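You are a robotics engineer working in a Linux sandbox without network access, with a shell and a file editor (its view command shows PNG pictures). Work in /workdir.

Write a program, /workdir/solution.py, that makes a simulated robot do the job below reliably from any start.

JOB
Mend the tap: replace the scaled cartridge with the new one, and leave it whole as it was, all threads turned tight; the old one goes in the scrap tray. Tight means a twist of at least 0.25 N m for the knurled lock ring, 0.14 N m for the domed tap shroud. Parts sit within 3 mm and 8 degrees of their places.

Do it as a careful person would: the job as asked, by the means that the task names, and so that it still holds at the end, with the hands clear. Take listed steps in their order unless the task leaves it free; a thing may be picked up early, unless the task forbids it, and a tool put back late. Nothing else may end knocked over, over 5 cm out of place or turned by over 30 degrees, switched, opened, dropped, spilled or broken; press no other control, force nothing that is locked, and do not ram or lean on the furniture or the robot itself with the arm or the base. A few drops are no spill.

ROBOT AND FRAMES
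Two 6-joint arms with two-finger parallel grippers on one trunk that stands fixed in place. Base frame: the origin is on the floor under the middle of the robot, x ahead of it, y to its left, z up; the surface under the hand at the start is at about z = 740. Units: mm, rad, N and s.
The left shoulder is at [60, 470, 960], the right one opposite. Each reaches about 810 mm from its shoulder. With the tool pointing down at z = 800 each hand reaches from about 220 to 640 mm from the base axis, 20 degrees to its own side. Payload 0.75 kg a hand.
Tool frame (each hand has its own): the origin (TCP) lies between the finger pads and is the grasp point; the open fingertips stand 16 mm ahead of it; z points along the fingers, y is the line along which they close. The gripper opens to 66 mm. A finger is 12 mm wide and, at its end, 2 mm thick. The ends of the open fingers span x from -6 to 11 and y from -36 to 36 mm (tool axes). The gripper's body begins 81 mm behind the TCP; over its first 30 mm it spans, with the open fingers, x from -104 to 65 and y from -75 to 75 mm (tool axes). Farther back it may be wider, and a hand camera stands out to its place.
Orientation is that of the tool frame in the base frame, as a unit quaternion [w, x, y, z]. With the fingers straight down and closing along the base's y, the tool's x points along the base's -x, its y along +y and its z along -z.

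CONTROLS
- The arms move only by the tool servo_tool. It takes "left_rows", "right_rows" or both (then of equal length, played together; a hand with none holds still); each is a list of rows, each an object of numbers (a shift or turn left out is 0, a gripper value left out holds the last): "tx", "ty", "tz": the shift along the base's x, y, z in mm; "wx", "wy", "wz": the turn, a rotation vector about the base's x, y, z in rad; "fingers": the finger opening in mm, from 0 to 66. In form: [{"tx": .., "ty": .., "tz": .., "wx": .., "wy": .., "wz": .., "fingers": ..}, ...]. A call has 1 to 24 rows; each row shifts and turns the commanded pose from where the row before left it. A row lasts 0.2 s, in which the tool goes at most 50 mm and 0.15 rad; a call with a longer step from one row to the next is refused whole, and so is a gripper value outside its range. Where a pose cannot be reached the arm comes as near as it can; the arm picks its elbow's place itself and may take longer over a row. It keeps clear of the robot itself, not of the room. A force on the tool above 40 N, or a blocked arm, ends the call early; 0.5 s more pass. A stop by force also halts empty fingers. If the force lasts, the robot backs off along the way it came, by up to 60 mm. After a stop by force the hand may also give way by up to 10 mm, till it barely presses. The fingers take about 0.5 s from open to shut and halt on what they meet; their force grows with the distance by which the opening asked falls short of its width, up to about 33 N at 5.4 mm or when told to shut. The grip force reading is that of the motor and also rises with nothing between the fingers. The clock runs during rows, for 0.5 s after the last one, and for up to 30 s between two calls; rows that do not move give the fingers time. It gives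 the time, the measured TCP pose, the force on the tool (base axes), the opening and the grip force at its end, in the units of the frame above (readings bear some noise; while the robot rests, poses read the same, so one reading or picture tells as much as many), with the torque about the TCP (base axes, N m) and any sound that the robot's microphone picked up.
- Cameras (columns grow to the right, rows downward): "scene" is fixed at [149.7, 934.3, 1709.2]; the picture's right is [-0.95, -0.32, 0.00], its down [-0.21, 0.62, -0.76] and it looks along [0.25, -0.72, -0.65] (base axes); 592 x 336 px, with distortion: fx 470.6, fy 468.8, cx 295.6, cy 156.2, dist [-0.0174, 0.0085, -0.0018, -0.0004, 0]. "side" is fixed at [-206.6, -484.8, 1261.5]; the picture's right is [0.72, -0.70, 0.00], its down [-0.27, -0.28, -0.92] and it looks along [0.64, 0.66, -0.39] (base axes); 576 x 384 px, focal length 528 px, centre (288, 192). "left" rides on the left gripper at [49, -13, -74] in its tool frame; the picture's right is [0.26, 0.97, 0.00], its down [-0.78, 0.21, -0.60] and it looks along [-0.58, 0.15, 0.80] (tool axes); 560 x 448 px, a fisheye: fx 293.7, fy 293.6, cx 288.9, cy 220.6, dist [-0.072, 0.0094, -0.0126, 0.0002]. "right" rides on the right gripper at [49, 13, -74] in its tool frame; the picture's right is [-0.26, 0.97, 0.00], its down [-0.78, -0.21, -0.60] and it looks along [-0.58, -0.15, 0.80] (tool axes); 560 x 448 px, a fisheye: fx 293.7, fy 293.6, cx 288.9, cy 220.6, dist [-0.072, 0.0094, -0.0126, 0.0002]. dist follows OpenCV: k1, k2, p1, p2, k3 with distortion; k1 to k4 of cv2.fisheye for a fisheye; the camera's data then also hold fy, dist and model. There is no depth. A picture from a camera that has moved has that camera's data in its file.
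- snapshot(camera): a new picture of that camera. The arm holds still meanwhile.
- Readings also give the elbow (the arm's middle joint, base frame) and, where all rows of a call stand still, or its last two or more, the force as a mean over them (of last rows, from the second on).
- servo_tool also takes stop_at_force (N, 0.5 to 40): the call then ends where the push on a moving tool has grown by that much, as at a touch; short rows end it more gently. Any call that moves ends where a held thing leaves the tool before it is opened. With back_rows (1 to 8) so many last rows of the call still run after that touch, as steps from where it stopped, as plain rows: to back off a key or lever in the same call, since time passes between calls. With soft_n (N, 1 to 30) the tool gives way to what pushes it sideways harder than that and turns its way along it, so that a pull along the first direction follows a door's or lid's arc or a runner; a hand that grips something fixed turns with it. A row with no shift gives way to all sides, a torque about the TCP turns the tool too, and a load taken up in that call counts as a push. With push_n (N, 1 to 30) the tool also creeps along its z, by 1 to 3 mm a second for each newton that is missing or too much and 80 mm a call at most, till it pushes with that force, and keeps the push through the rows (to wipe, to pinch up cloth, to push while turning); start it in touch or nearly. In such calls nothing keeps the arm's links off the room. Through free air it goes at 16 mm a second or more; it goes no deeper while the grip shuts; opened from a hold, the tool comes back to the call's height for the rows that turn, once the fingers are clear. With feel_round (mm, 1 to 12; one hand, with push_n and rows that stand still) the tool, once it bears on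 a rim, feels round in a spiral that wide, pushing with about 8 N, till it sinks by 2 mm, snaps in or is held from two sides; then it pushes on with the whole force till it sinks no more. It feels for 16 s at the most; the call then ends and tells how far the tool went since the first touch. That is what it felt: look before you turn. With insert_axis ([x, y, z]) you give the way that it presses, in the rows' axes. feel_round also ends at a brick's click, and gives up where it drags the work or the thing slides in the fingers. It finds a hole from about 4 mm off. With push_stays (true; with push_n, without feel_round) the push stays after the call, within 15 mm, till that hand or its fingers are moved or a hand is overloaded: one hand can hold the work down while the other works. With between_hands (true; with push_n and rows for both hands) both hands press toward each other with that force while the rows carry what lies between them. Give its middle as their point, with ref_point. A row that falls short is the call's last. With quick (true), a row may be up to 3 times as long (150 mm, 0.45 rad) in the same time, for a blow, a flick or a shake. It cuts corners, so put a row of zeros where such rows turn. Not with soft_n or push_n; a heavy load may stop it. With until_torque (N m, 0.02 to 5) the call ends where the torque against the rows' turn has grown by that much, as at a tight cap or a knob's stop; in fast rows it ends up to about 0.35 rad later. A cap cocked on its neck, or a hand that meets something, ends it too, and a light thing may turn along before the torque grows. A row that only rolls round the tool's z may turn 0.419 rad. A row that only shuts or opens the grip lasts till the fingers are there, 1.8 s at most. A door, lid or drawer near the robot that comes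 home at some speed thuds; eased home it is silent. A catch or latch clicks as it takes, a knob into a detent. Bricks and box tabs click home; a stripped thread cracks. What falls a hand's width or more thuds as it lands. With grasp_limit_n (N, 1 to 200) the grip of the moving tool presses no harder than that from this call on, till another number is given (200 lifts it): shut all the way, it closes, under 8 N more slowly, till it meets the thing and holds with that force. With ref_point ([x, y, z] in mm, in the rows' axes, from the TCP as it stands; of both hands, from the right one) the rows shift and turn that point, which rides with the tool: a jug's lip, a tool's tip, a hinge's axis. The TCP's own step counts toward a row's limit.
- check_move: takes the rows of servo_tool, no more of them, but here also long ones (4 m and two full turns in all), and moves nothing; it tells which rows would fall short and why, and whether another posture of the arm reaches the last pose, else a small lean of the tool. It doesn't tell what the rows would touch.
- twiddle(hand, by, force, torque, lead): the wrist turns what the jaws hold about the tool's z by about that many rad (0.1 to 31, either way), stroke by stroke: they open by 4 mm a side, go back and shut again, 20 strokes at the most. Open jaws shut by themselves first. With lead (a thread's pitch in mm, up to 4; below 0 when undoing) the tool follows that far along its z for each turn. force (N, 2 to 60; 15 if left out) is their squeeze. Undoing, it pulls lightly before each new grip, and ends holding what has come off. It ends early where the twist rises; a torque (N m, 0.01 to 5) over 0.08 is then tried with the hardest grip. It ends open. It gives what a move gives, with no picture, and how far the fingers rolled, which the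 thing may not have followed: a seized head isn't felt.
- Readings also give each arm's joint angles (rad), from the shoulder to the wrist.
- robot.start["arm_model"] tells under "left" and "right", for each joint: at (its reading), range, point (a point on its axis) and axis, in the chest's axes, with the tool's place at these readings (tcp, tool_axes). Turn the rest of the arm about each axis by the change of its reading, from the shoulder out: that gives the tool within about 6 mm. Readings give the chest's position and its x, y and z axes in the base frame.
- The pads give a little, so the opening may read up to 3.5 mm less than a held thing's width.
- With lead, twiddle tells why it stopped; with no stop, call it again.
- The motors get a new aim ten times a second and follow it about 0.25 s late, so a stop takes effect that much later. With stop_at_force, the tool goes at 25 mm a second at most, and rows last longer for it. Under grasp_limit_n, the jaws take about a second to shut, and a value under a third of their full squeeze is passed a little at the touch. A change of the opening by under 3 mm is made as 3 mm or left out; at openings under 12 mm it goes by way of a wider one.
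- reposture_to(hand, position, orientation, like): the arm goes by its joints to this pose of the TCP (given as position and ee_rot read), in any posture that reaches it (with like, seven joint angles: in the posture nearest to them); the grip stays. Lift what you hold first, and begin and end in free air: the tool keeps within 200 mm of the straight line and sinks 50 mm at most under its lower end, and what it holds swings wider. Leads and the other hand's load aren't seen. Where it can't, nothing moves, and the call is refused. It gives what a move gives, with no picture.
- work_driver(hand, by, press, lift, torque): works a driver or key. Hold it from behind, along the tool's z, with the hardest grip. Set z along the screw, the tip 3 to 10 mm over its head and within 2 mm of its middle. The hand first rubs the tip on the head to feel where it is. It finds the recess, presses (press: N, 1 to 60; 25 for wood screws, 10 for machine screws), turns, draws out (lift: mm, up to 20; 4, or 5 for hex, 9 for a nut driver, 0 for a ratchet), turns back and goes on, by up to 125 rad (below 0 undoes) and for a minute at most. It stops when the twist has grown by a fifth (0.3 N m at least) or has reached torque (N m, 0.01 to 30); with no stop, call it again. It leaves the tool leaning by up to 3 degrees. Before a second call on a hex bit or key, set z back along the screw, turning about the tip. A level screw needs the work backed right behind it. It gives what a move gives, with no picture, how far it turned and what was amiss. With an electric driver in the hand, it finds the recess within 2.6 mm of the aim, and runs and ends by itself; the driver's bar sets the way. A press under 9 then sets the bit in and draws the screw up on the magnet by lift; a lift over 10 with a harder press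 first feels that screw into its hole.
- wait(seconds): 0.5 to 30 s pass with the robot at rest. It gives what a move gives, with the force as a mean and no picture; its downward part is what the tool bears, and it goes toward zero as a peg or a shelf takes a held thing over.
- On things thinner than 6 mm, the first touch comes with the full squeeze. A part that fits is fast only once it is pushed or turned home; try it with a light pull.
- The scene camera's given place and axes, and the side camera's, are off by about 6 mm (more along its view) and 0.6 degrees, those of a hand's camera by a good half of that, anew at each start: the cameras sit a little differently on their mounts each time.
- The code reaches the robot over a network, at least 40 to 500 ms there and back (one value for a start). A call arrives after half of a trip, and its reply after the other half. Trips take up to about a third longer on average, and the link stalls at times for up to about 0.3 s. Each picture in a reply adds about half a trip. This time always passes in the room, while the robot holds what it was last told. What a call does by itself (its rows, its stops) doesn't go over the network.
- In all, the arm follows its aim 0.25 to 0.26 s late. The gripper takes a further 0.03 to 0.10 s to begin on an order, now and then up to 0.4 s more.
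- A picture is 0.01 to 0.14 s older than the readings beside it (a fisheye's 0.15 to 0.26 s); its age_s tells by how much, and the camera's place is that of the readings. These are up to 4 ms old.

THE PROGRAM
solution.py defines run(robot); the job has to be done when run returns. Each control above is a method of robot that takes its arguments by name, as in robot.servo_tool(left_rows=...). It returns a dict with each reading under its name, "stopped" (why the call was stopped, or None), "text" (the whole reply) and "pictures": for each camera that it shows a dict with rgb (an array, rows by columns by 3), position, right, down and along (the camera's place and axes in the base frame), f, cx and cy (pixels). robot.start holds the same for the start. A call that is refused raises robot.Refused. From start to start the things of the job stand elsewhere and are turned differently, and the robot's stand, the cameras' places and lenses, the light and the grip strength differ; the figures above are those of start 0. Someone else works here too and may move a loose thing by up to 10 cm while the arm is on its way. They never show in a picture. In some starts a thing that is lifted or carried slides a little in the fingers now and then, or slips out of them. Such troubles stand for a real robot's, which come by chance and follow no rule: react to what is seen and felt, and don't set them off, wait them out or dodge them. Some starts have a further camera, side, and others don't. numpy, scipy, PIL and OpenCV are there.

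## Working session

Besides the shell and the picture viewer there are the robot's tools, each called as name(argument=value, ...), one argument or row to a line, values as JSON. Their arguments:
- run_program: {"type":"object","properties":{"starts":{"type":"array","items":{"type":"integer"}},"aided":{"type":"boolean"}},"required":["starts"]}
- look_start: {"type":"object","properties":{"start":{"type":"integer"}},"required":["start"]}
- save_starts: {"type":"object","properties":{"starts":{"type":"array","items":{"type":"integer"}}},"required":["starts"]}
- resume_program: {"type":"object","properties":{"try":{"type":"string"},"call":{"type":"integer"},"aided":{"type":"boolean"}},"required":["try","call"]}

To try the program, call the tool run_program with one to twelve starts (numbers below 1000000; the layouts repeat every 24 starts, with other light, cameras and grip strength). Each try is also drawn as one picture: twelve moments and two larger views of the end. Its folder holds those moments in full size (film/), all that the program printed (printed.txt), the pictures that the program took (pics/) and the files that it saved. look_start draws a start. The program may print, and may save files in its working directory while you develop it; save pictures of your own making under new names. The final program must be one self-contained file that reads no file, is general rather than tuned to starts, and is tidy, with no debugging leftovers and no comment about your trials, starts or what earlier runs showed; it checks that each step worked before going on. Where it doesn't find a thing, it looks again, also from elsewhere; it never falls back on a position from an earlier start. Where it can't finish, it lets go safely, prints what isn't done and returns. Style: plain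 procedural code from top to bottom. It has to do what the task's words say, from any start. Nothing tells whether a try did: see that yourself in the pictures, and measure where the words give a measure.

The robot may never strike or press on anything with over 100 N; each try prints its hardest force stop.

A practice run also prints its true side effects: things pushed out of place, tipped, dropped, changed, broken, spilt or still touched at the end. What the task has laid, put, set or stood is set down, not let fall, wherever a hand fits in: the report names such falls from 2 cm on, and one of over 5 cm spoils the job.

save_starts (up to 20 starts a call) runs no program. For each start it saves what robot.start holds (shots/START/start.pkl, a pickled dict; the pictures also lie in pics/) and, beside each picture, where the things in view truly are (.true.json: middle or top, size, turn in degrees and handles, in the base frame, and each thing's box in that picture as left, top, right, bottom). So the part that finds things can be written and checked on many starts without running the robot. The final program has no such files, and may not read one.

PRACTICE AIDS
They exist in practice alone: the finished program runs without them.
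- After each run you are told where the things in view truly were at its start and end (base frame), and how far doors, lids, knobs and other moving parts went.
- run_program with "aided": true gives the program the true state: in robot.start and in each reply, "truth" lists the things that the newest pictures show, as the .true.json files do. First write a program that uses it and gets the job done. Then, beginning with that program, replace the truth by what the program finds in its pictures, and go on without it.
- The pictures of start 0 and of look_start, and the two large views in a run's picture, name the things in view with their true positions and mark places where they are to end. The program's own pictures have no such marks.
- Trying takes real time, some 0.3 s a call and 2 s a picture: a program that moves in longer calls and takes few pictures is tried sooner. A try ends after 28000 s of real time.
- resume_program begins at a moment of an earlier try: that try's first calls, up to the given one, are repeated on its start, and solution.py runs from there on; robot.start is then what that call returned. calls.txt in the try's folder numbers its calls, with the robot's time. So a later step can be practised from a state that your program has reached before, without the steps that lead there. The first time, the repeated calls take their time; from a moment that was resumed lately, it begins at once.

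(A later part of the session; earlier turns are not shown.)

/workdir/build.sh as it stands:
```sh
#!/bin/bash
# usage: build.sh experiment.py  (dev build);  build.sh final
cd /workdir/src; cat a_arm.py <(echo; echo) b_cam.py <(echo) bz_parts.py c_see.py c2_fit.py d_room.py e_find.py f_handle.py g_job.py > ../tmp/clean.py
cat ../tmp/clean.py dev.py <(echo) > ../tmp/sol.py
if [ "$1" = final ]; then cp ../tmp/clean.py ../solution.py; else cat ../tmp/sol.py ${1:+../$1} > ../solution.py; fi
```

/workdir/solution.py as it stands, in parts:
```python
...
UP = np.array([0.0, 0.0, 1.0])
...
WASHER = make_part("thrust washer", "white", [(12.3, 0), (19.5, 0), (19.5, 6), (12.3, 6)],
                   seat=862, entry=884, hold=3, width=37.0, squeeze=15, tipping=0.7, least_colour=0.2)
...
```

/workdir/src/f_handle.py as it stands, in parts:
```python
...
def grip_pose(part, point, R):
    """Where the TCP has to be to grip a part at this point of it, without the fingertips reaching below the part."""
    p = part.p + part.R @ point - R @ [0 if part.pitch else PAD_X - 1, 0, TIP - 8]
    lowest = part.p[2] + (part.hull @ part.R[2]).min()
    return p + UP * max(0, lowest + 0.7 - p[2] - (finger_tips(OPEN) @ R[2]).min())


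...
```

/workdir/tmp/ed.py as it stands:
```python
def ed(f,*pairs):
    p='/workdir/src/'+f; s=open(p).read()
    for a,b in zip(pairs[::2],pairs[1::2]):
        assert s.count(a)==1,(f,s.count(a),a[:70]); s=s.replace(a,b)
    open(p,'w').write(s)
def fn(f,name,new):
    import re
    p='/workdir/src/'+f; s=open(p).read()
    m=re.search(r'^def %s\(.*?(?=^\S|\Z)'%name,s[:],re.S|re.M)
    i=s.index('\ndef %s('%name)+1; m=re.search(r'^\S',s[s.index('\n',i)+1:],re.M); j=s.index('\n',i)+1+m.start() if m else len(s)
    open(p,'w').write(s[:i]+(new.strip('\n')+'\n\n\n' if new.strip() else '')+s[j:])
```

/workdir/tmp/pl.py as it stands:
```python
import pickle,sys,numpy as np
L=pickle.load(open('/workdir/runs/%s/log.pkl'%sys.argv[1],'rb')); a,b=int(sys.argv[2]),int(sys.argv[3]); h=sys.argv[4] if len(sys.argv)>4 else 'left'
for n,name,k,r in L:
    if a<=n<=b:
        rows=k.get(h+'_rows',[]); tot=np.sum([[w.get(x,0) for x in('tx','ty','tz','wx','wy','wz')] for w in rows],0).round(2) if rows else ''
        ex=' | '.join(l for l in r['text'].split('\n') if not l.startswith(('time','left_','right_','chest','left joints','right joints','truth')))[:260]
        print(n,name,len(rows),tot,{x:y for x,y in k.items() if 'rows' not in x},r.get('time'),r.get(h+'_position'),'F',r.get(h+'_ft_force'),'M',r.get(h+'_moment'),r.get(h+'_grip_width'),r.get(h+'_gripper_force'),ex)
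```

```bash
cd /workdir; cat runs/027_start0/full.txt
```

```text
search(new cartridge) #41
 found_near(new cartridge, [294. 100. 779.]) #41
  fit found_near new cartridge v2 OK e 0.45 c 0.90 mid [292.7  99.8 778.7] tilt 0.2 moved [-1.3 -0.2 -0.3] | true d [ 0.2 -0.4  0.3] tilt 0 dyaw 0
CK s0 52
take_off(lever) #52
 draw_off(lever) #68
     ~#69 heard: pop
 set_down(left, [450. 560. 740.]) #71
  fit see_load lever v3 OK e 0.46 c 0.63 mid [447.6 556.2 778.4] tilt 0.4 moved [-0.4  0.3  0.1] | true d [-0.   0.1  0.6] tilt 0 dyaw -0
  fit locate lever v4 OK e 0.55 c 0.72 mid [450.8 561.9 752.5] tilt 0.0 moved [-0.3  0.4 -0. ] | true d [-0.  -0.2 -0.5] tilt 0 dyaw -1
CK s1 84
take_off(shroud) #84
 unscrew(shroud) #84
 draw_off(shroud) #133
 set_down(left, [380. 300. 740.]) #136
  fit see_load shroud v5 OK e 0.45 c 0.29 mid [379.  301.4 786.3] tilt 0.6 moved [-0.2  0.7 -0. ] | true d [ 0.4 -0.5 -0.3] tilt 1
  fit locate shroud v6 OK e 0.65 c 0.49 mid [378.6 300.  763.6] tilt 0.0 moved [0.  0.1 0. ] | true d [-0.2 -0.1  0.4] tilt 0
CK s2 149
take_off(hot limit ring) #149
 draw_off(hot limit ring) #160
 set_down(left, [410. 400. 740.]) #163
  fit see_load hot limit ring v7 OK e 0.53 c 0.75 mid [407.  400.  765.1] tilt 0.4 moved [-0.3  0.4  0. ] | true d [-0.  -0.1  0.9] tilt 1
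  fit locate hot limit ring v8 OK e 0.63 c 0.88 mid [408.4 399.1 744.5] tilt 0.0 moved [-1.1 -0.4  0. ] | true d [ 0.5 -0.3 -0.5] tilt 0
CK s3 176
take_off(lock ring) #176
 unscrew(lock ring) #176
 draw_off(lock ring) #223
 set_down(left, [480. 330. 740.]) #225
  fit see_load lock ring v9 OK e 0.59 c 0.98 mid [476.1 326.8 776.2] tilt 0.2 moved [-1.   0.1 -0.9] | true d [ 0.4 -0.3 -0.2] tilt 1
  fit locate lock ring v10 OK e 0.73 c 0.97 mid [483.8 331.5 753.8] tilt 0.0 moved [ 0.6  0.5 -0. ] | true d [ 0.7 -0.1  0.2] tilt 0
CK s4 239
take_off(thrust washer) #239
 draw_off(thrust washer) #248
 set_down(left, [310. 220. 740.]) #251
  fit see_load thrust washer v11 OK e 0.60 c 0.70 mid [311.6 222.3 762.7] tilt 0.2 moved [-0.3  0.7 -0.4] | true d [-0.6 -0.   0.3] tilt 1
  fit locate thrust washer v12 OK e 0.74 c 0.87 mid [309.8 218.5 743. ] tilt 0.0 moved [-0.2 -1.1  0. ] | true d [ 0.2 -0.2 -0. ] tilt 0
CK s5 265
take_off(scaled cartridge) #265
 draw_off(scaled cartridge) #275
 set_down(left, [350.   0. 740.]) #279
  fit see_load scaled cartridge v13 OK e 0.41 c 0.43 mid [349.9  -0.7 805.9] tilt 0.9 moved [-0.3 -0.5 -0.1] | true d [-0.2 -0.5  0.1] tilt 1 dyaw 0
  fit locate scaled cartridge v14 OK e 0.41 c 0.94 mid [350.5  -0.5 779. ] tilt 0.0 moved [-0.2 -0.1  0. ] | true d [ 0.2  0.3 -0. ] tilt 0 dyaw -0
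CK s6 292
scrap(scaled cartridge) #292
 take_off(scaled cartridge) #292
 ferry(scaled cartridge, [[ 472. -144.  744.] [350.   0. 740.]]) #301
  pick_up(scaled cartridge, right lean 0.00 cost 0.3) #301
   fit locate scaled cartridge v17 OK e 0.45 c 0.95 mid [350.5  -0.6 779. ] tilt 0.0 moved [-0.1 -0.2 -0. ] | true d [0.2 0.4 0. ] tilt 0 dyaw 1
  set_down(right, [ 472. -144.  744.]) #312
   fit see_load scaled cartridge v18 OK e 0.35 c 0.37 mid [ 467.7 -139.2  806.6] tilt 0.4 moved [-0.1  1.5 -0.1] | true d [-0.3  0.2  0.4] tilt 0 dyaw 2
   fit locate scaled cartridge v19 OK e 0.38 c 0.97 mid [ 471.1 -142.7  783. ] tilt 0.0 moved [0.7 0.7 0. ] | true d [ 0.3 -0.3 -0. ] tilt 0 dyaw 2
CK s7 331
put_on(new cartridge) #331
 take_off(new cartridge) #331
 found_near(new cartridge, [293. 100. 740.], 9) #331
  fit found_near new cartridge v24 OK e 0.47 c 0.90 mid [292.7  99.9 779. ] tilt 0.1 moved [0. 0. 0.] | true d [ 0.1 -0.5 -0. ] tilt 0 dyaw -1
 pick_up(new cartridge, left lean 0.00 cost 0.3) #343
  fit locate new cartridge v25 OK e 0.47 c 0.92 mid [292.8  99.8 779. ] tilt 0.0 moved [ 0.1 -0.1 -0. ] | true d [ 0.1 -0.4  0. ] tilt 0 dyaw -1
 fit see_load new cartridge v26 OK e 0.45 c 0.60 mid [467.9 131.3 907.3] tilt 0.2 moved [-0.9  0.2  0.3] | true d [ 0.1  0.2 -0.3] tilt 0 dyaw 1
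 fit see_load new cartridge v27 OK e 0.45 c 0.58 mid [467.9 131.5 899.9] tilt 0.1 moved [0.1 0.1 0.1] | true d [ 0.1 -0.  -0.9] tilt 0 dyaw 1
 sink(new cartridge, [470. 132. 881.], R) #387
  -> True z-seat 0.7
 press_home(new cartridge, 30) #394
 fit found_on_tap new cartridge v30 OK e 0.44 c 0.83 mid [468.9 131.1 865. ] tilt 0.2 moved [ 0.4 -0.4 -0. ] | true d [ 0.1 -0.6  0. ] tilt 0 dyaw 1
CK s8 424
put_on(thrust washer) #424
 take_off(thrust washer) #424
 pick_up(thrust washer, left lean 0.00 cost 0.1) #424
  fit locate thrust washer v31 OK e 0.72 c 0.84 mid [309.8 218.5 743. ] tilt 0.0 moved [ 0.  0. -0.] | true d [ 0.2 -0.2 -0. ] tilt 0
 fit see_load thrust washer v32 OK e 0.48 c 0.51 mid [467.9 133.9 916. ] tilt 0.6 moved [ 0.3  2.3 -0. ] | true d [-0.3 -0.4  0. ] tilt 1
 fit see_load thrust washer v33 OK e 0.52 c 0.55 mid [468.6 131.8 893.7] tilt 0.4 moved [-0.2 -0.1  0. ] | true d [-0.1 -0.3  0.3] tilt 1
 sink(thrust washer, [470. 131. 878.], R) #454
  -> True z-seat -0.1
 fit found_on_tap thrust washer v36 OK e 0.39 c 0.43 mid [469.2 130.8 864.8] tilt 0.0 moved [ 0.6 -0.7 -0.2] | true d [ 0.4 -0.3  0.2] tilt 0
CK s9 471
put_on(lock ring) #471
 take_off(lock ring) #471
 pick_up(lock ring, left lean 0.00 cost 0.2) #471
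  fit locate lock ring v37 OK e 0.72 c 0.97 mid [483.8 331.5 753.9] tilt 0.0 moved [-0. -0.  0.] | true d [ 0.7 -0.1  0.1] tilt 0
 fit see_load lock ring v38 OK e 0.56 c 0.96 mid [468.  132.2 927.8] tilt 0.5 moved [-0.3 -0.4  0.4] | true d [ 0.5 -0.7 -0.8] tilt 0
 fit see_load lock ring v39 OK e 0.49 c 0.90 mid [467.8 131.9 886.8] tilt 0.7 moved [ 0.2 -0.  -0. ] | true d [ 0.8 -0.4 -0.8] tilt 1
 sink(lock ring, [468. 131. 865.], R) #500
  -> True z-seat 4.3
 screw_on(lock ring) #505
 fit found_on_tap lock ring v42 OK e 0.41 c 0.85 mid [468.5 131.5 858.7] tilt 0.1 moved [-0.1 -0.   0.4] | true d [ 0.1  0.  -0.7] tilt 0
CK s10 587
put_on(hot limit ring) #587
 take_off(hot limit ring) #587
 pick_up(hot limit ring, left lean 0.00 cost 0.0) #587
  fit locate hot limit ring v43 OK e 0.61 c 0.86 mid [408.4 399.2 744.5] tilt 0.0 moved [0. 0. 0.] | true d [ 0.5 -0.4 -0.5] tilt 0
 fit see_load hot limit ring v44 OK e 0.48 c 0.66 mid [468.4 131.7 917.6] tilt 0.8 moved [ 0.3  0.5 -0.1] | true d [ 0.1 -0.2  0.4] tilt 0
 fit see_load hot limit ring v45 OK e 0.45 c 0.54 mid [468.2 131.5 893.4] tilt 0.5 moved [-0.   0.4 -0.1] | true d [ 0.3 -1.  -0.4] tilt 1
 sink(hot limit ring, [472. 131. 889.], R) #615
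  -> True z-seat -0.5
 fit found_on_tap hot limit ring v48 OK e 0.45 c 0.54 mid [468.2 131.4 877. ] tilt 0.0 moved [-0.3 -0.1  0.5] | true d [ 0.3  0.1 -1. ] tilt 0
CK s11 632
put_on(shroud) #632
 take_off(shroud) #632
 pick_up(shroud, left lean 0.00 cost 0.0) #632
  fit locate shroud v49 NO e 0.05 c 0.01 mid [368.5 307.3 763.6] tilt 0.0 moved [-10.1   7.3   0. ] | true d [ 52.7 -51.6   0.4] tilt 0
Trying again: the shroud is not where it was.
free_hand(left) #637
search(shroud) #641
 found_near(shroud, [379. 300. 764.]) #641
  fit found_near shroud v52 NO e 0.09 c 0.24 mid [404.7 274.2 770.5] tilt 130.5 moved [ 26.1 -25.8   6.9] | true d [ 16.4 -18.4  -6.5] tilt 0
 found_near(shroud, [422 256]) #673
  fit found_near shroud v61 OK e 0.63 c 0.57 mid [420.8 255.4 763.7] tilt 0.2 moved [ 42.2 -44.7   0.1] | true d [0.4 0.4 0.3] tilt 0
put_on(shroud) #683
 take_off(shroud) #683
 pick_up(shroud, left lean 0.00 cost 0.4) #683
  fit locate shroud v62 OK e 0.60 c 0.46 mid [420.9 255.4 763.6] tilt 0.0 moved [ 0.2  0.1 -0. ] | true d [0.2 0.3 0.4] tilt 0
 fit see_load shroud v63 OK e 0.47 c 0.29 mid [468.1 131.7 939.9] tilt 0.3 moved [-0.2  0.9  0.2] | true d [ 0.4 -0.2  0.1] tilt 1
 fit see_load shroud v64 OK e 0.47 c 0.23 mid [468.7 131.2 899.4] tilt 0.1 moved [ 0.2 -0.1  0.2] | true d [ 0.8 -0.7 -0.4] tilt 0
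 sink(shroud, [469. 131. 866.], R) #710
  -> True z-seat 3.3
 screw_on(shroud) #715
 fit found_on_tap shroud v67 OK e 0.57 c 0.68 mid [468.4 131.5 863.4] tilt 0.0 moved [-0.2  0.  -0.2] | true d [ 0.2 -0.   0.6] tilt 0
CK s12 791
put_on(lever) #791
 take_off(lever) #791
 pick_up(lever, left lean 0.00 cost 0.0) #791
  fit locate lever v68 OK e 0.55 c 0.76 mid [450.9 561.9 752.5] tilt 0.0 moved [ 0.1 -0.  -0. ] | true d [-0.1 -0.2 -0.5] tilt 0 dyaw -1
 fit see_load lever v69 OK e 0.40 c 0.67 mid [470.  132.  924.8] tilt 0.9 moved [ 0.3  1.3 -0.6] | true d [-0.4 -0.5  0.2] tilt 0 dyaw -1
 fit see_load lever v70 OK e 0.41 c 0.69 mid [468.5 131.  922.5] tilt 0.4 moved [-0.2 -0.3 -0.4] | true d [ 0.1 -0.1  0.5] tilt 1 dyaw -1
 sink(lever, [470. 131. 909.], R) #823
  -> True z-seat 0.7
 press_home(lever, 42) #829
     ~#842 heard: snap
 fit found_on_tap lever v73 OK e 0.39 c 0.91 mid [468.6 131.4 902. ] tilt 0.4 moved [ 0.  -0.1  0.5] | true d [-0.   0.1  0. ] tilt 0 dyaw -1
The tap is mended.
free_hand(left) #854
cpu 92 calls 860 views 74
```

```bash
cd /workdir && cat runs/027_start19/full.txt
```

```text
search(new cartridge) #41
 found_near(new cartridge, [594. -60. 779.]) #41
  fit found_near new cartridge v2 OK e 0.48 c 0.85 mid [592.6 -58.2 779.1] tilt 0.3 moved [-1.4  1.8  0.1] | true d [-0.2  0.1 -0.1] tilt 0 dyaw 0
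CK s0 52
take_off(lever) #52
 draw_off(lever) #63
     ~#64 heard: pop
 set_down(left, [450. 560. 740.]) #66
  fit see_load lever v3 OK e 0.48 c 0.65 mid [445.6 557.9 779. ] tilt 0.4 moved [-0.4  0.4  0.2] | true d [ 0.1 -0.   0. ] tilt 0 dyaw -0
  fit locate lever v4 OK e 0.57 c 0.74 mid [453.5 561.9 752.5] tilt 0.0 moved [ 1.   0.9 -0. ] | true d [ 0.1  0.  -0.5] tilt 0 dyaw -1
CK s1 79
take_off(shroud) #79
 unscrew(shroud) #79
 draw_off(shroud) #116
 set_down(left, [380. 300. 740.]) #119
  fit see_load shroud v5 OK e 0.44 c 0.28 mid [377.  301.4 784.2] tilt 0.8 moved [-1.2  0.3 -0.7] | true d [ 0.5 -0.5 -0.2] tilt 1
  fit locate shroud v6 OK e 0.65 c 0.51 mid [379.5 299.6 763.6] tilt 0.0 moved [-0.3 -0.5 -0. ] | true d [-0.1  0.3  0.4] tilt 0
CK s2 132
take_off(hot limit ring) #132
Trying again: the fingers did not close on the hot limit ring.
free_hand(left) #141
search(hot limit ring) #145
 fit found_on_tap hot limit ring v9 OK e 0.41 c 0.50 mid [470.4 133.5 877.4] tilt 0.0 moved [ 0.1 -0.3  0.9] | true d [-0.1  0.3 -1.4] tilt 0
take_off(hot limit ring) #155
 draw_off(hot limit ring) #160
 set_down(left, [350. 400. 740.]) #162
  fit see_load hot limit ring v10 OK e 0.52 c 0.59 mid [346.7 400.3 766.2] tilt 0.5 moved [0.2 0.3 0. ] | true d [-0.2 -0.4 -0.2] tilt 0
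  fit locate hot limit ring v11 OK e 0.63 c 0.82 mid [349.9 399.9 744.5] tilt 0.0 moved [-0.1 -0.3 -0. ] | true d [-0.4 -0.  -0.5] tilt 0
CK s3 175
take_off(lock ring) #175
 unscrew(lock ring) #175
 draw_off(lock ring) #217
 set_down(left, [480. 330. 740.]) #219
  fit see_load lock ring v12 OK e 0.59 c 0.99 mid [478.9 327.  778.6] tilt 1.0 moved [-0.   0.3  0.2] | true d [-0.5 -0.2 -0.6] tilt 1
  fit locate lock ring v13 OK e 0.74 c 0.97 mid [482.4 328.7 753.9] tilt 0.0 moved [0.4 0.2 0. ] | true d [0.  0.1 0.1] tilt 0
CK s4 232
take_off(thrust washer) #232
 draw_off(thrust washer) #248
 set_down(left, [310. 220. 740.]) #251
  fit see_load thrust washer v14 OK e 0.61 c 0.61 mid [307.7 219.7 765.5] tilt 0.6 moved [-0.4 -1.4 -0.3] | true d [-0.3  0.2  0.5] tilt 1
  fit locate thrust washer v15 OK e 0.72 c 0.86 mid [311.8 218.3 743. ] tilt 0.0 moved [-0.2 -0.   0. ] | true d [-0.4 -0.5 -0. ] tilt 0
CK s5 266
take_off(scaled cartridge) #266
 draw_off(scaled cartridge) #274
 set_down(left, [350.   0. 740.]) #278
  fit see_load scaled cartridge v16 OK e 0.39 c 0.39 mid [353.8   2.7 801.7] tilt 3.3 moved [ 0.7 -0.6 -0.4] | true d [ 0.2 -0.1  0.3] tilt 4 dyaw -0
  fit locate scaled cartridge v17 OK e 0.39 c 0.90 mid [349.4  -2.1 779. ] tilt 0.0 moved [-0.4  0.3  0. ] | true d [-0.4 -0.4 -0. ] tilt 0 dyaw 0
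CK s6 291
scrap(scaled cartridge) #291
 take_off(scaled cartridge) #291
 ferry(scaled cartridge, [[ 474. -142.  744.] [350.   0. 740.]]) #300
  pick_up(scaled cartridge, right lean 0.00 cost 0.3) #300
   fit locate scaled cartridge v20 OK e 0.46 c 0.94 mid [349.5  -2.1 779. ] tilt 0.0 moved [ 0.1 -0.   0. ] | true d [-0.4 -0.3 -0. ] tilt 0 dyaw -1
  set_down(right, [ 474. -142.  744.]) #314
   fit see_load scaled cartridge v21 OK e 0.41 c 0.38 mid [ 471.9 -139.   805.4] tilt 0.9 moved [ 0.2 -0.9  0. ] | true d [-0.4  0.3 -0.4] tilt 1 dyaw 1
   fit locate scaled cartridge v22 OK e 0.37 c 0.96 mid [ 469.8 -144.7  783. ] tilt 0.0 moved [-1.2 -0.9  0. ] | true d [-0.3  0.  -0. ] tilt 0 dyaw 0
CK s7 334
put_on(new cartridge) #334
 take_off(new cartridge) #334
 ferry(new cartridge, [[440. 430. 740.] [350.   0. 740.]]) #334
  pick_up(new cartridge, right lean 0.50 cost 1.2) #334
   fit locate new cartridge v25 OK e 0.52 c 0.84 mid [592.6 -58.2 779. ] tilt 0.0 moved [ 0. -0.  0.] | true d [-0.2  0.2 -0. ] tilt 0 dyaw 1
  set_down(right, [350.   0. 740.]) #347
   fit see_load new cartridge v26 OK e 0.41 c 0.47 mid [352.   -3.5 803.9] tilt 0.6 moved [-0.7 -0.3 -0. ] | true d [0.  0.2 0.1] tilt 0 dyaw 0
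   fit locate new cartridge v27 OK e 0.49 c 0.83 mid [348.7  -1.  779. ] tilt 0.0 moved [-0.7 -0.6 -0. ] | true d [-0.7 -0.4  0. ] tilt 0 dyaw 1
 found_near(new cartridge, [349.  -1. 740.], 9) #360
  fit found_near new cartridge v30 OK e 0.46 c 0.87 mid [348.5  -1.2 779.1] tilt 0.2 moved [-0.2 -0.2  0.1] | true d [-0.5 -0.2 -0.1] tilt 0 dyaw -0
 pick_up(new cartridge, left lean 0.00 cost 0.8) #372
  fit locate new cartridge v31 OK e 0.45 c 0.90 mid [348.3  -1.4 779. ] tilt 0.0 moved [-0.2 -0.2 -0. ] | true d [-0.3  0.   0. ] tilt 0 dyaw -0
 fit see_load new cartridge v32 OK e 0.39 c 0.53 mid [471.4 134.  908.4] tilt 0.2 moved [0.3 0.2 0.3] | true d [-0.5 -0.2 -0.4] tilt 0 dyaw 0
 fit see_load new cartridge v33 OK e 0.40 c 0.52 mid [470.2 133.1 900.5] tilt 0.3 moved [0.3 0.1 0.1] | true d [-0.4 -0.3 -0.5] tilt 0 dyaw 0
 sink(new cartridge, [471. 132. 881.], R) #404
  -> True z-seat 0.4
 press_home(new cartridge, 30) #410
 fit found_on_tap new cartridge v36 OK e 0.43 c 0.81 mid [470.9 133.2 864.5] tilt 0.5 moved [ 0.6 -0.6 -0.5] | true d [-0.1  0.6  0.5] tilt 1 dyaw 1
CK s8 435
put_on(thrust washer) #435
 take_off(thrust washer) #435
 pick_up(thrust washer, left lean 0.00 cost 0.1) #435
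  fit locate thrust washer v37 OK e 0.74 c 0.83 mid [311.7 218.3 743. ] tilt 0.0 moved [-0. -0.  0.] | true d [-0.4 -0.4 -0. ] tilt 0
 fit see_load thrust washer v38 OK e 0.50 c 0.43 mid [469.8 133.8 916.9] tilt 0.6 moved [-0.3  0.9  0.3] | true d [-0.5 -0.   0.1] tilt 0
 fit see_load thrust washer v39 OK e 0.47 c 0.33 mid [469.9 134.1 891.2] tilt 0.3 moved [-0.2 -0.  -0.1] | true d [ 0.5 -0.3 -0.2] tilt 1
 sink(thrust washer, [474. 133. 879.], R) #460
  -> True z-seat -4.5
 fit found_on_tap thrust washer v42 OK e 0.39 c 0.38 mid [471.  132.9 864.4] tilt 0.1 moved [ 0.6 -0.9 -0.6] | true d [ 0.4 -0.1  0.6] tilt 1
CK s9 477
put_on(lock ring) #477
 take_off(lock ring) #477
 pick_up(lock ring, left lean 0.00 cost 0.2) #477
  fit locate lock ring v43 OK e 0.72 c 0.97 mid [482.5 328.7 753.9] tilt 0.0 moved [0. 0. 0.] | true d [-0.   0.1  0.1] tilt 0
 fit see_load lock ring v44 OK e 0.55 c 0.98 mid [470.1 133.7 927.2] tilt 1.2 moved [-0.7  0.4  0.1] | true d [ 0.3  0.1 -0.2] tilt 0
 fit see_load lock ring v45 OK e 0.52 c 0.94 mid [470.4 134.3 885.6] tilt 0.7 moved [ 0.2  0.2 -0. ] | true d [-0.  -0.5 -0.6] tilt 1
 sink(lock ring, [470. 134. 865.], R) #499
  -> True z-seat 4.1
 screw_on(lock ring) #504
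 fit found_on_tap lock ring v48 OK e 0.41 c 0.84 mid [470.3 133.5 858.6] tilt 0.1 moved [-0.  -0.2 -0.8] | true d [ 0.   0.2 -0.6] tilt 0
CK s10 568
put_on(hot limit ring) #568
 take_off(hot limit ring) #568
 pick_up(hot limit ring, left lean 0.00 cost 0.0) #568
  fit locate hot limit ring v49 OK e 0.63 c 0.82 mid [349.9 399.9 744.5] tilt 0.0 moved [ 0. -0.  0.] | true d [-0.4 -0.  -0.5] tilt 0
 fit see_load hot limit ring v50 OK e 0.44 c 0.69 mid [470.5 134.8 917.1] tilt 0.9 moved [ 0.6  0.9 -0.2] | true d [-0.2 -0.  -0.1] tilt 0
 fit see_load hot limit ring v51 OK e 0.40 c 0.46 mid [470.2 133.2 892. ] tilt 0.5 moved [ 0.1 -0.4 -0.1] | true d [ 0.1 -0.4  0. ] tilt 1
 sink(hot limit ring, [473. 134. 889.], R) #592
  -> True z-seat -0.1
 fit found_on_tap hot limit ring v54 OK e 0.44 c 0.52 mid [470.3 133.7 876.9] tilt 0.0 moved [-0.1 -0.1  0.4] | true d [ 0.1  0.1 -0.9] tilt 0
CK s11 608
put_on(shroud) #608
 take_off(shroud) #608
 pick_up(shroud, left lean 0.00 cost 0.0) #608
  fit locate shroud v55 OK e 0.62 c 0.47 mid [379.6 299.7 763.6] tilt 0.0 moved [0.  0.1 0. ] | true d [-0.2  0.2  0.4] tilt 0
 fit see_load shroud v56 OK e 0.47 c 0.32 mid [469.3 134.2 937. ] tilt 0.4 moved [-0.8  0.4  0. ] | true d [-0.  -0.4  0. ] tilt 0
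 fit see_load shroud v57 OK e 0.46 c 0.25 mid [470.5 133.5 899.7] tilt 0.3 moved [ 0.  -0.1 -0.2] | true d [-0.1  0.3  0.3] tilt 0
 sink(shroud, [470. 133. 866.], R) #639
  -> True z-seat 2.8
 screw_on(shroud) #644
 fit found_on_tap shroud v60 OK e 0.56 c 0.65 mid [470.3 133.5 863.4] tilt 0.1 moved [-0.1 -0.3 -0.2] | true d [0.1 0.3 0.6] tilt 0
CK s12 705
put_on(lever) #705
 take_off(lever) #705
 pick_up(lever, left lean 0.00 cost 0.0) #705
  fit locate lever v61 OK e 0.58 c 0.79 mid [453.7 561.9 752.5] tilt 0.0 moved [ 0.1 -0.   0. ] | true d [-0.   0.  -0.5] tilt 0 dyaw -0
 fit see_load lever v62 OK e 0.43 c 0.67 mid [470.7 132.  926.5] tilt 0.5 moved [ 0.3 -0.9 -0.4] | true d [-0.4 -0.2 -0.5] tilt 0 dyaw -0
 fit see_load lever v63 OK e 0.43 c 0.68 mid [470.2 134.4 921. ] tilt 0.4 moved [-0.1  0.5 -0.2] | true d [ 0.1 -0.2 -0. ] tilt 1 dyaw -1
 sink(lever, [472. 134. 909.], R) #741
  -> True z-seat 1.1
 press_home(lever, 42) #747
     ~#759 heard: snap
 fit found_on_tap lever v66 OK e 0.41 c 0.93 mid [470.3 133.6 901.3] tilt 0.1 moved [-0.1 -0.2 -0.2] | true d [0.1 0.2 0.7] tilt 0 dyaw -0
The tap is mended.
free_hand(left) #771
cpu 87 calls 777 views 67
```

View /workdir/runs/027_start22/film.png

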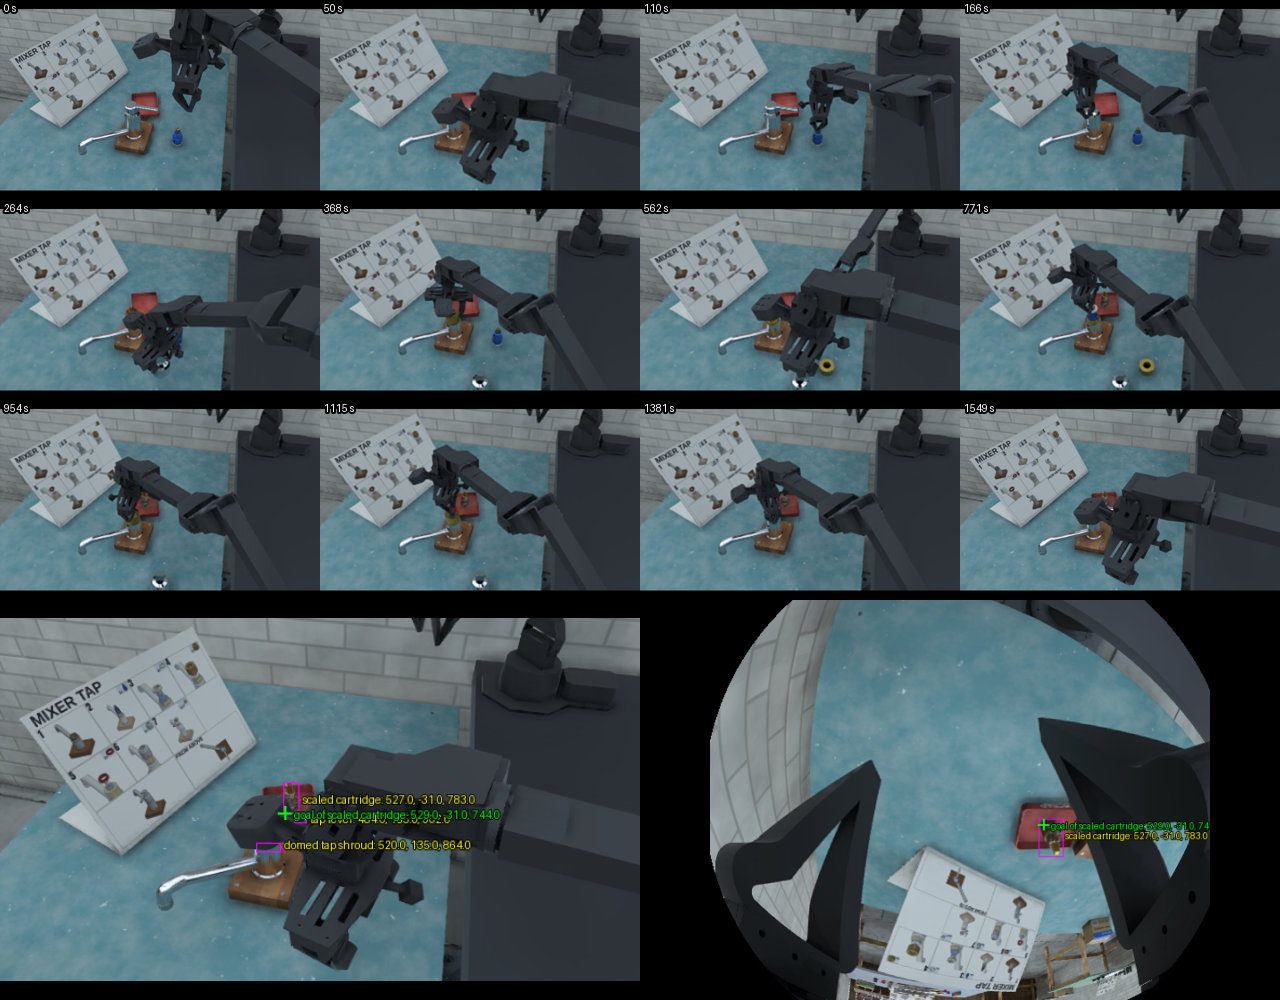

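```bash
cd /workdir && python3 tmp/pl.py 027_start19 132 162 | cut -c1-230; grep -h "Trying\|sink\|->\| NO \|heard" runs/027_start22/full.txt runs/027_start14/full.txt | cut -c1-170
```

```text
132 snapshot 0  {'camera': 'left'} None None F None M None None None taken
133 servo_tool 2 [ 0.03  0.89 21.1  -0.   -0.   -0.  ] {} 261.2 [381.7, 301.6, 846.4] F [0.4, 1.1, -5.4] M [-0.09, -0.06, -0.05] 66.0 0.1 
134 servo_tool 10 [ 8.5440e+01 -1.6626e+02  8.3300e+01 -0.0000e+00  2.0000e-02  5.0000e-01] {} 264.0 [471.6, 134.2, 931.3] F [-12.2, 10.8, -1.9] M [-0.11, -0.04, -0.11] 66.0 0.1 
135 servo_tool 2 [0 0 0 0 0 0] {} 265.2 [471.9, 134.0, 931.3] F [-10.5, 9.7, -1.6] M [-0.12, -0.02, -0.08] 54.1 0.0 
136 servo_tool 2 [ 1.5   2.01  7.36  0.01 -0.01  0.  ] {} 266.3 [472.9, 135.0, 935.3] F [-3.6, 2.9, -1.3] M [-0.07, 0.05, -0.11] 54.1 0.0 
137 servo_tool 6 [ 5.600e-01  6.370e+00 -5.426e+01  1.000e-02  1.000e-02 -0.000e+00] {} 268.2 [472.6, 137.5, 889.8] F [-1.0, -1.3, 2.4] M [0.0, 0.09, 0.12] 54.1 0.1 
138 servo_tool 2 [-0.34 -2.    0.24 -0.01 -0.   -0.01] {} 269.3 [472.6, 135.7, 887.4] F [1.1, -1.4, 3.2] M [0.09, -0.03, 0.12] 54.1 0.0 
139 servo_tool 2 [0 0 0 0 0 0] {'grasp_limit_n': 20} 270.6 [472.2, 135.9, 886.3] F [-3.5, 1.3, 0.0] M [-0.05, -0.09, 0.09] 45.9 19.3 
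140 servo_tool 3 [ 0.73 -2.97  5.22 -0.01 -0.01 -0.  ] {} 271.9 [472.9, 135.9, 886.4] F [-0.2, 0.6, -1.0] M [0.02, -0.09, 0.04] 45.9 19.1 
141 servo_tool 2 [0 0 0 0 0 0] {} 273.1 [473.4, 135.1, 886.4] F [5.6, -4.9, 0.0] M [0.15, 0.02, 0.06] 54.7 0.1 
142 servo_tool 3 [ 1.2  -0.8   0.15 -0.01 -0.01 -0.  ] {} 274.4 [473.3, 135.2, 887.0] F [-6.9, 4.3, -1.2] M [-0.01, -0.06, 0.11] 54.7 0.0 
143 servo_tool 3 [-0.11  0.11  0.6   0.    0.    0.  ] {} 275.7 [473.5, 135.1, 887.2] F [-5.8, 3.6, -1.5] M [0.04, -0.03, 0.03] 54.7 0.0 
144 servo_tool 2 [0 0 0 0 0 0] {} 277.8 [473.5, 135.1, 887.2] F [-1.8, 2.1, -0.9] M [-0.04, -0.08, 0.02] 66.0 0.0 
145 servo_tool 8 [-3.200e-01  5.200e-01  8.065e+01 -1.000e-02 -2.000e-02 -0.000e+00] {} 280.1 [473.6, 134.8, 956.4] F [-0.1, 0.1, -4.0] M [-0.04, -0.11, 0.13] 66.0 0.0 
146 servo_tool 2 [0 0 0 0 0 0] {} 281.2 [473.7, 134.8, 956.8] F [1.0, -0.5, -3.8] M [-0.03, -0.11, 0.15] 66.0 0.1 
147 servo_tool 13 [-6.460e+00 -4.000e-02 -4.126e+01 -1.000e-02  5.000e-02  1.420e+00] {} 284.5 [469.7, 136.8, 932.5] F [-4.8, 5.3, 0.4] M [-0.09, 0.03, -0.11] 66.0 0.1 
148 servo_tool 1 [0 0 0 0 0 0] {} 285.4 [469.7, 136.7, 932.4] F [-5.2, 2.7, 0.7] M [-0.04, 0.0, -0.12] 66.0 0.1 
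149 snapshot 0  {'camera': 'left'} None None F None M None None None taken
150 servo_tool 18 [ 6.62  1.27  9.11  0.07 -0.05 -2.09] {} 290.1 [474.1, 135.2, 942.2] F [-5.1, 2.9, 1.1] M [0.0, 0.15, 0.16] 66.0 0.1 
151 servo_tool 1 [0 0 0 0 0 0] {} 290.9 [474.2, 135.2, 942.1] F [-5.2, 2.6, 2.2] M [0.06, 0.1, 0.14] 66.0 0.1 
152 snapshot 0  {'camera': 'left'} None None F None M None None None taken
153 servo_tool 18 [-5.18 -1.82  8.9   0.06 -0.06 -2.11] {} 295.6 [472.4, 136.1, 939.1] F [7.8, -7.3, -0.5] M [-0.08, -0.03, 0.14] 66.0 0.1 
154 servo_tool 1 [0 0 0 0 0 0] {} 296.5 [472.3, 136.1, 939.2] F [9.2, -6.5, -0.8] M [-0.08, -0.02, 0.1] 66.0 0.1 
155 snapshot 0  {'camera': 'left'} None None F None M None None None taken
156 servo_tool 23 [ 3.96  3.94 -4.4  -0.07  0.01  2.81] {} 303.1 [473.1, 137.0, 934.4] F [7.0, -6.8, -0.7] M [-0.02, -0.11, -0.14] 66.0 0.2 
157 servo_tool 2 [0 0 0 0 0 0] {} 304.4 [473.1, 137.0, 934.6] F [9.5, -7.1, -0.4] M [0.02, 0.11, -0.13] 54.7 0.2 
158 servo_tool 6 [-5.370e+00 -1.790e+00 -5.931e+01  3.000e-02  3.000e-02 -1.000e-02] {} 306.3 [470.4, 137.4, 890.8] F [1.7, -1.4, 3.3] M [0.03, 0.09, -0.11] 54.7 0.0 
159 servo_tool 2 [ 4.78 -3.71  3.69 -0.01 -0.01 -0.01] {} 307.4 [472.6, 136.0, 889.4] F [-11.4, 9.2, -1.8] M [-0.1, -0.04, 0.09] 54.7 0.2 
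160 servo_tool 2 [0 0 0 0 0 0] {'grasp_limit_n': 20} 309.3 [472.8, 135.8, 889.5] F [-10.0, 8.5, -0.2] M [0.03, 0.08, 0.14] 32.3 18.5 
161 servo_tool 7 [ 3.510e+00 -1.900e+00  2.854e+01 -2.000e-02 -3.000e-02  0.000e+00] {} 311.4 [475.9, 132.9, 905.1] F [-2.0, 1.3, -4.7] M [-0.04, -0.13, 0.08] 32.3 19.4 
162 servo_tool 5 [ 1.64e+00  4.36e+00  3.31e+01 -0.00e+00  0.00e+00  1.00e-02] {} 313.1 [476.4, 135.5, 937.0] F [0.0, 0.2, -4.9] M [-0.12, -0.06, 0.08] 32.3 18.6 
     ~#60 heard: pop
   fit see_load scaled cartridge v18 NO e 0.21 c 0.06 mid [516.5 -33.5 808.8] tilt 0.4 moved [0.  0.4 0.4] | true d [0.3 0.1 0.2] tilt 1 dyaw 1
 sink(new cartridge, [516. 129. 883.], R) #362
  -> True z-seat -0.2
 sink(thrust washer, [518. 130. 878.], R) #431
  -> False z-seat 20.7
 sink(thrust washer, [518. 130. 879.], R) #447
  -> True z-seat -1.0
 sink(lock ring, [514. 130. 865.], R) #487
  -> True z-seat 4.5
 sink(hot limit ring, [516. 130. 888.], R) #616
  -> True z-seat 0.2
 sink(shroud, [515. 129. 866.], R) #655
  -> False z-seat 22.1
 sink(shroud, [514. 130. 865.], R) #677
  -> True z-seat 2.5
 sink(lever, [516. 130. 909.], R) #799
  -> True z-seat 1.0
     ~#819 heard: snap
     ~#60 heard: pop
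 sink(new cartridge, [520. 129. 881.], R) #367
  -> False z-seat 5.0
 sink(new cartridge, [521. 127. 880.], R) #387
  -> True z-seat -0.7
 sink(thrust washer, [522. 131. 878.], R) #458
  -> True z-seat -1.4
 sink(lock ring, [520. 131. 865.], R) #511
  -> True z-seat 4.4
 sink(hot limit ring, [521. 131. 889.], R) #624
  -> True z-seat -0.7
 sink(shroud, [519. 130. 867.], R) #662
  -> True z-seat 2.7
 sink(lever, [523. 130. 910.], R) #770
  -> True z-seat 1.3
     ~#783 heard: snap
```

```bash
cd /workdir/tmp && cat > e3.py <<'EOF'
from ed import *
ed('f_handle.py', '''    lowest = part.p[2] + (part.hull @ part.R[2]).min()
    return p + UP * max(0, lowest + 0.7 - p[2]''', '''    lowest = part.p[2] + (part.hull @ part.R[2]).min() + (0.7 if part is WASHER else 2.0)
    return p + UP * max(0, lowest - p[2]''')
EOF
python3 e3.py && cd .. && ./build.sh && python3 -c "import ast;ast.parse(open('solution.py').read())"
```

```text
(no output)
```

run_program(
  starts=[49,50,51,52,53,54,55,56,57,58,59,60],
  aided=true,
)

```text
start 49: the simulator could not run this start; take another

start 50: the simulator could not run this start; take another

start 51: the program ran to its end; ended at 1671 s after 782 calls; force stops 0; side effects: none; picture: runs/028_start51/film.png
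truly, at the start (base frame, mm): new cartridge middle [438.0, 13.0, 779.0], turned -158.0 degrees; domed tap shroud middle [470.0, 135.0, 864.0], turned -90.0 degrees; tap lever middle [434.0, 135.0, 902.0], turned -90.0 degrees; scrap tray top [475.0, -140.0, 744.0], turned -90.0 degrees; scrap tray middle [475.0, -140.0, 751.0], turned -90.0 degrees
truly, at the end (base frame, mm): new cartridge middle [469.0, 135.0, 865.0], turned -91.0 degrees; domed tap shroud middle [470.0, 135.0, 864.0], turned -179.0 degrees; tap lever middle [434.0, 134.0, 902.0], turned -88.0 degrees; scaled cartridge middle [478.0, -136.0, 783.0], turned -175.0 degrees; scrap tray top [475.0, -140.0, 744.0], turned -90.0 degrees; scrap tray middle [475.0, -140.0, 751.0], turned -90.0 degrees
#776 The tap is mended.

start 52: the program ran to its end; ended at 1750 s after 847 calls; force stops 0; side effects: none; picture: runs/028_start52/film.png
truly, at the start (base frame, mm): new cartridge middle [490.0, 20.0, 779.0], turned -128.0 degrees; domed tap shroud middle [470.0, 135.0, 864.0], turned -90.0 degrees; tap lever middle [434.0, 135.0, 902.0], turned -90.0 degrees; scrap tray top [475.0, -140.0, 744.0], turned -90.0 degrees; scrap tray middle [475.0, -140.0, 751.0], turned -90.0 degrees
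truly, at the end (base frame, mm): new cartridge middle [469.0, 135.0, 865.0], turned -90.0 degrees; domed tap shroud middle [470.0, 135.0, 864.0], turned -175.0 degrees; tap lever middle [434.0, 134.0, 902.0], turned -89.0 degrees; scaled cartridge middle [476.0, -141.0, 783.0], turned -163.0 degrees; scrap tray top [475.0, -140.0, 744.0], turned -90.0 degrees; scrap tray middle [475.0, -140.0, 751.0], turned -90.0 degrees
#454 Trying again: the thrust washer has slipped.
#841 The tap is mended.

start 53: the program ran to its end; ended at 1788 s after 768 calls; force stops 0; side effects: none; picture: runs/028_start53/film.png
truly, at the start (base frame, mm): new cartridge middle [398.0, 183.0, 779.0], turned 13.0 degrees; domed tap shroud middle [470.0, 135.0, 864.0], turned -90.0 degrees; tap lever middle [434.0, 135.0, 902.0], turned -90.0 degrees; scrap tray top [475.0, -140.0, 744.0], turned -90.0 degrees; scrap tray middle [475.0, -140.0, 751.0], turned -90.0 degrees
truly, at the end (base frame, mm): new cartridge middle [469.0, 135.0, 865.0], turned -89.0 degrees; domed tap shroud middle [470.0, 135.0, 864.0], turned 167.0 degrees; tap lever middle [434.0, 135.0, 902.0], turned -90.0 degrees; scaled cartridge middle [474.0, -138.0, 783.0], turned -173.0 degrees; scrap tray top [475.0, -140.0, 744.0], turned -90.0 degrees; scrap tray middle [475.0, -140.0, 751.0], turned -90.0 degrees
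#762 The tap is mended.

start 54: the simulator could not run this start; take another

start 55: the program ran to its end; ended at 1556 s after 795 calls; force stops 0; side effects: none; picture: runs/028_start55/film.png
truly, at the start (base frame, mm): new cartridge middle [374.0, -59.0, 779.0], turned 123.0 degrees; domed tap shroud middle [470.0, 135.0, 864.0], turned -90.0 degrees; tap lever middle [434.0, 135.0, 902.0], turned -90.0 degrees; scrap tray top [504.0, -6.0, 744.0], turned 11.0 degrees; scrap tray middle [504.0, -6.0, 751.0], turned 11.0 degrees
truly, at the end (base frame, mm): new cartridge middle [469.0, 135.0, 865.0], turned -91.0 degrees; domed tap shroud middle [470.0, 135.0, 864.0], turned -179.0 degrees; tap lever middle [434.0, 134.0, 902.0], turned -89.0 degrees; scaled cartridge middle [502.0, -4.0, 783.0], turned -162.0 degrees; scrap tray top [504.0, -6.0, 744.0], turned 11.0 degrees
#789 The tap is mended.

start 56: the program ran to its end; ended at 1955 s after 893 calls; force stops 0; side effects: none; picture: runs/028_start56/film.png
truly, at the start (base frame, mm): new cartridge middle [367.0, 128.0, 779.0], turned -164.0 degrees; domed tap shroud middle [470.0, 135.0, 864.0], turned -90.0 degrees; tap lever middle [434.0, 135.0, 902.0], turned -90.0 degrees; scrap tray top [426.0, -50.0, 744.0], turned -122.0 degrees; scrap tray middle [426.0, -50.0, 751.0], turned -122.0 degrees
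truly, at the end (base frame, mm): new cartridge middle [469.0, 135.0, 865.0], turned -90.0 degrees; domed tap shroud middle [470.0, 135.0, 864.0], turned 170.0 degrees; tap lever middle [434.0, 135.0, 902.0], turned -90.0 degrees; scaled cartridge middle [425.0, -47.0, 783.0], turned -163.0 degrees; scrap tray top [426.0, -50.0, 744.0], turned -122.0 degrees; scrap tray middle [426.0, -50.0, 751.0], turned -122.0 degrees
#64 Trying again: the part slipped out of the fingers.
#461 Trying again: the lock ring is not where it was.
#887 The tap is mended.

start 57: the program ran to its end; ended at 1914 s after 908 calls; force stops 0; side effects: none; picture: runs/028_start57/film.png
truly, at the start (base frame, mm): new cartridge middle [396.0, -23.0, 779.0], turned 143.0 degrees; domed tap shroud middle [470.0, 135.0, 864.0], turned -90.0 degrees; tap lever middle [434.0, 135.0, 902.0], turned -90.0 degrees; scrap tray top [475.0, -140.0, 744.0], turned -90.0 degrees; scrap tray middle [475.0, -140.0, 751.0], turned -90.0 degrees
truly, at the end (base frame, mm): new cartridge middle [469.0, 135.0, 865.0], turned -90.0 degrees; domed tap shroud middle [470.0, 135.0, 864.0], turned 166.0 degrees; tap lever middle [434.0, 135.0, 902.0], turned -90.0 degrees; scaled cartridge middle [477.0, -134.0, 783.0], turned -180.0 degrees; scrap tray top [475.0, -140.0, 744.0], turned -90.0 degrees; scrap tray middle [475.0, -140.0, 751.0], turned -90.0 degrees
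#353 Trying again: the fingers did not close on the new cartridge.
#462 Trying again: the part slipped out of the fingers.
#547 Trying again: the lock ring is not where it was.
#902 The tap is mended.

start 58: the program ran to its end; ended at 252 s after 103 calls; force stops 0; side effects: none; picture: runs/028_start58/film.png
truly, at the start (base frame, mm): new cartridge middle [472.0, -16.0, 779.0], turned 69.0 degrees; domed tap shroud middle [470.0, 135.0, 864.0], turned -90.0 degrees; tap lever middle [434.0, 135.0, 902.0], turned -90.0 degrees; scrap tray top [475.0, -140.0, 744.0], turned -90.0 degrees; scrap tray middle [475.0, -140.0, 751.0], turned -90.0 degrees
truly, at the end (base frame, mm): new cartridge middle [472.0, -16.0, 779.0], turned 69.0 degrees; domed tap shroud middle [470.0, 135.0, 864.0], turned -90.0 degrees; tap lever middle [434.0, 135.0, 902.0], turned -90.0 degrees; scrap tray top [475.0, -140.0, 744.0], turned -90.0 degrees; tap leaflet middle [753.0, 118.0, 873.0], turned -79.0 degrees; scrap tray middle [475.0, -140.0, 751.0], turned -90.0 degrees
#103 Nothing is done: the new cartridge cannot be found.

start 59: the program ran to its end; ended at 1954 s after 984 calls; force stops 0; side effects: none; picture: runs/028_start59/film.png
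truly, at the start (base frame, mm): new cartridge middle [325.0, 108.0, 779.0], turned -164.0 degrees; domed tap shroud middle [470.0, 135.0, 864.0], turned -90.0 degrees; tap lever middle [434.0, 135.0, 902.0], turned -90.0 degrees; scrap tray top [475.0, -140.0, 744.0], turned -90.0 degrees; scrap tray middle [475.0, -140.0, 751.0], turned -90.0 degrees
truly, at the end (base frame, mm): new cartridge middle [468.0, 135.0, 865.0], turned -92.0 degrees; domed tap shroud middle [470.0, 135.0, 864.0], turned 169.0 degrees; tap lever middle [434.0, 135.0, 902.0], turned -90.0 degrees; scaled cartridge middle [478.0, -140.0, 783.0], turned 103.0 degrees; scrap tray top [475.0, -140.0, 744.0], turned -90.0 degrees; scrap tray middle [475.0, -140.0, 751.0], turned -90.0 degrees
#467 Trying again: the new cartridge did not sit right.
#978 The tap is mended.

start 60: the program ran to its end; ended at 2043 s after 919 calls; force stops 0; side effects: none; picture: runs/028_start60/film.png
truly, at the start (base frame, mm): new cartridge middle [328.0, 108.0, 779.0], turned -165.0 degrees; domed tap shroud middle [470.0, 135.0, 864.0], turned -90.0 degrees; tap lever middle [434.0, 135.0, 902.0], turned -90.0 degrees; scrap tray top [475.0, -140.0, 744.0], turned -90.0 degrees; scrap tray middle [475.0, -140.0, 751.0], turned -90.0 degrees; tap leaflet middle [749.0, -65.0, 873.0], turned -99.0 degrees
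truly, at the end (base frame, mm): new cartridge middle [469.0, 135.0, 865.0], turned -91.0 degrees; domed tap shroud middle [470.0, 135.0, 864.0], turned 8.0 degrees; tap lever middle [434.0, 135.0, 902.0], turned -90.0 degrees; scaled cartridge middle [475.0, -136.0, 783.0], turned -159.0 degrees; scrap tray top [475.0, -140.0, 744.0], turned -90.0 degrees; scrap tray middle [475.0, -140.0, 751.0], turned -90.0 degrees
#641 Trying again: the part slipped out of the fingers.
#682 Trying again: the shroud is not where it was.
#913 The tap is mended.
```

```bash
cd /workdir; ls runs | grep 028; ls -la runs/028_start49 runs/028_start50 runs/028_start54 2>&1 | head -40; cat runs/028_start58/full.txt
```

```text
028_start49
028_start50
028_start51
028_start52
028_start53
028_start54
028_start55
028_start56
028_start57
028_start58
028_start59
028_start60
runs/028_start49:
total 104
drwxr-xr-x  4 agent agent  4096 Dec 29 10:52 .
drwxr-xr-x 74 agent agent  4096 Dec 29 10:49 ..
drwxr-xr-x  2 agent agent  4096 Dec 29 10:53 .link
-rw-r--r--  1 agent agent    75 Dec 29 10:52 full.txt
drwxr-xr-x  2 agent agent  4096 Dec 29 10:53 pics
-rw-r--r--  1 agent agent     0 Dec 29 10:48 printed.txt
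-rw-r--r--  1 agent agent 82626 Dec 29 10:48 solution.py

runs/028_start50:
total 104
drwxr-xr-x  4 agent agent  4096 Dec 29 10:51 .
drwxr-xr-x 74 agent agent  4096 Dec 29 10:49 ..
drwxr-xr-x  2 agent agent  4096 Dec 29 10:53 .link
-rw-r--r--  1 agent agent   117 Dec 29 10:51 full.txt
drwxr-xr-x  2 agent agent  4096 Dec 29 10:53 pics
-rw-r--r--  1 agent agent     0 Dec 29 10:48 printed.txt
-rw-r--r--  1 agent agent 82626 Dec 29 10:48 solution.py

runs/028_start54:
total 104
drwxr-xr-x  4 agent agent  4096 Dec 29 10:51 .
drwxr-xr-x 74 agent agent  4096 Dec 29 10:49 ..
drwxr-xr-x  2 agent agent  4096 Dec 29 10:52 .link
-rw-r--r--  1 agent agent    75 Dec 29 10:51 full.txt
drwxr-xr-x  2 agent agent  4096 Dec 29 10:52 pics
-rw-r--r--  1 agent agent     0 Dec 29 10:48 printed.txt
-rw-r--r--  1 agent agent 82626 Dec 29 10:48 solution.py
search(new cartridge) #41
 found_near(new cartridge, [466. -24. 779.]) #41
 found_near(new cartridge, [474 -64]) #64
  fit found_near new cartridge v8 NO e 0.13 c 0.48 mid [467.3 -43.6 756.6] tilt 89.4 moved [  1.3 -19.6 -22.4] | true d [-1.1 20.7 22.4] tilt 0 dyaw -22
 found_near(new cartridge, [466 -28]) #90
 fit found_on_tap new cartridge v15 NO e 0.17 c 0.01 mid [467.1 127.8 916.1] tilt 0.6 moved [  1.1 151.8 137.1] | true d [  -0.9 -150.7 -137.1] tilt 0 dyaw 163
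Nothing is done: the new cartridge cannot be found.
cpu 133 calls 103 views 16
```

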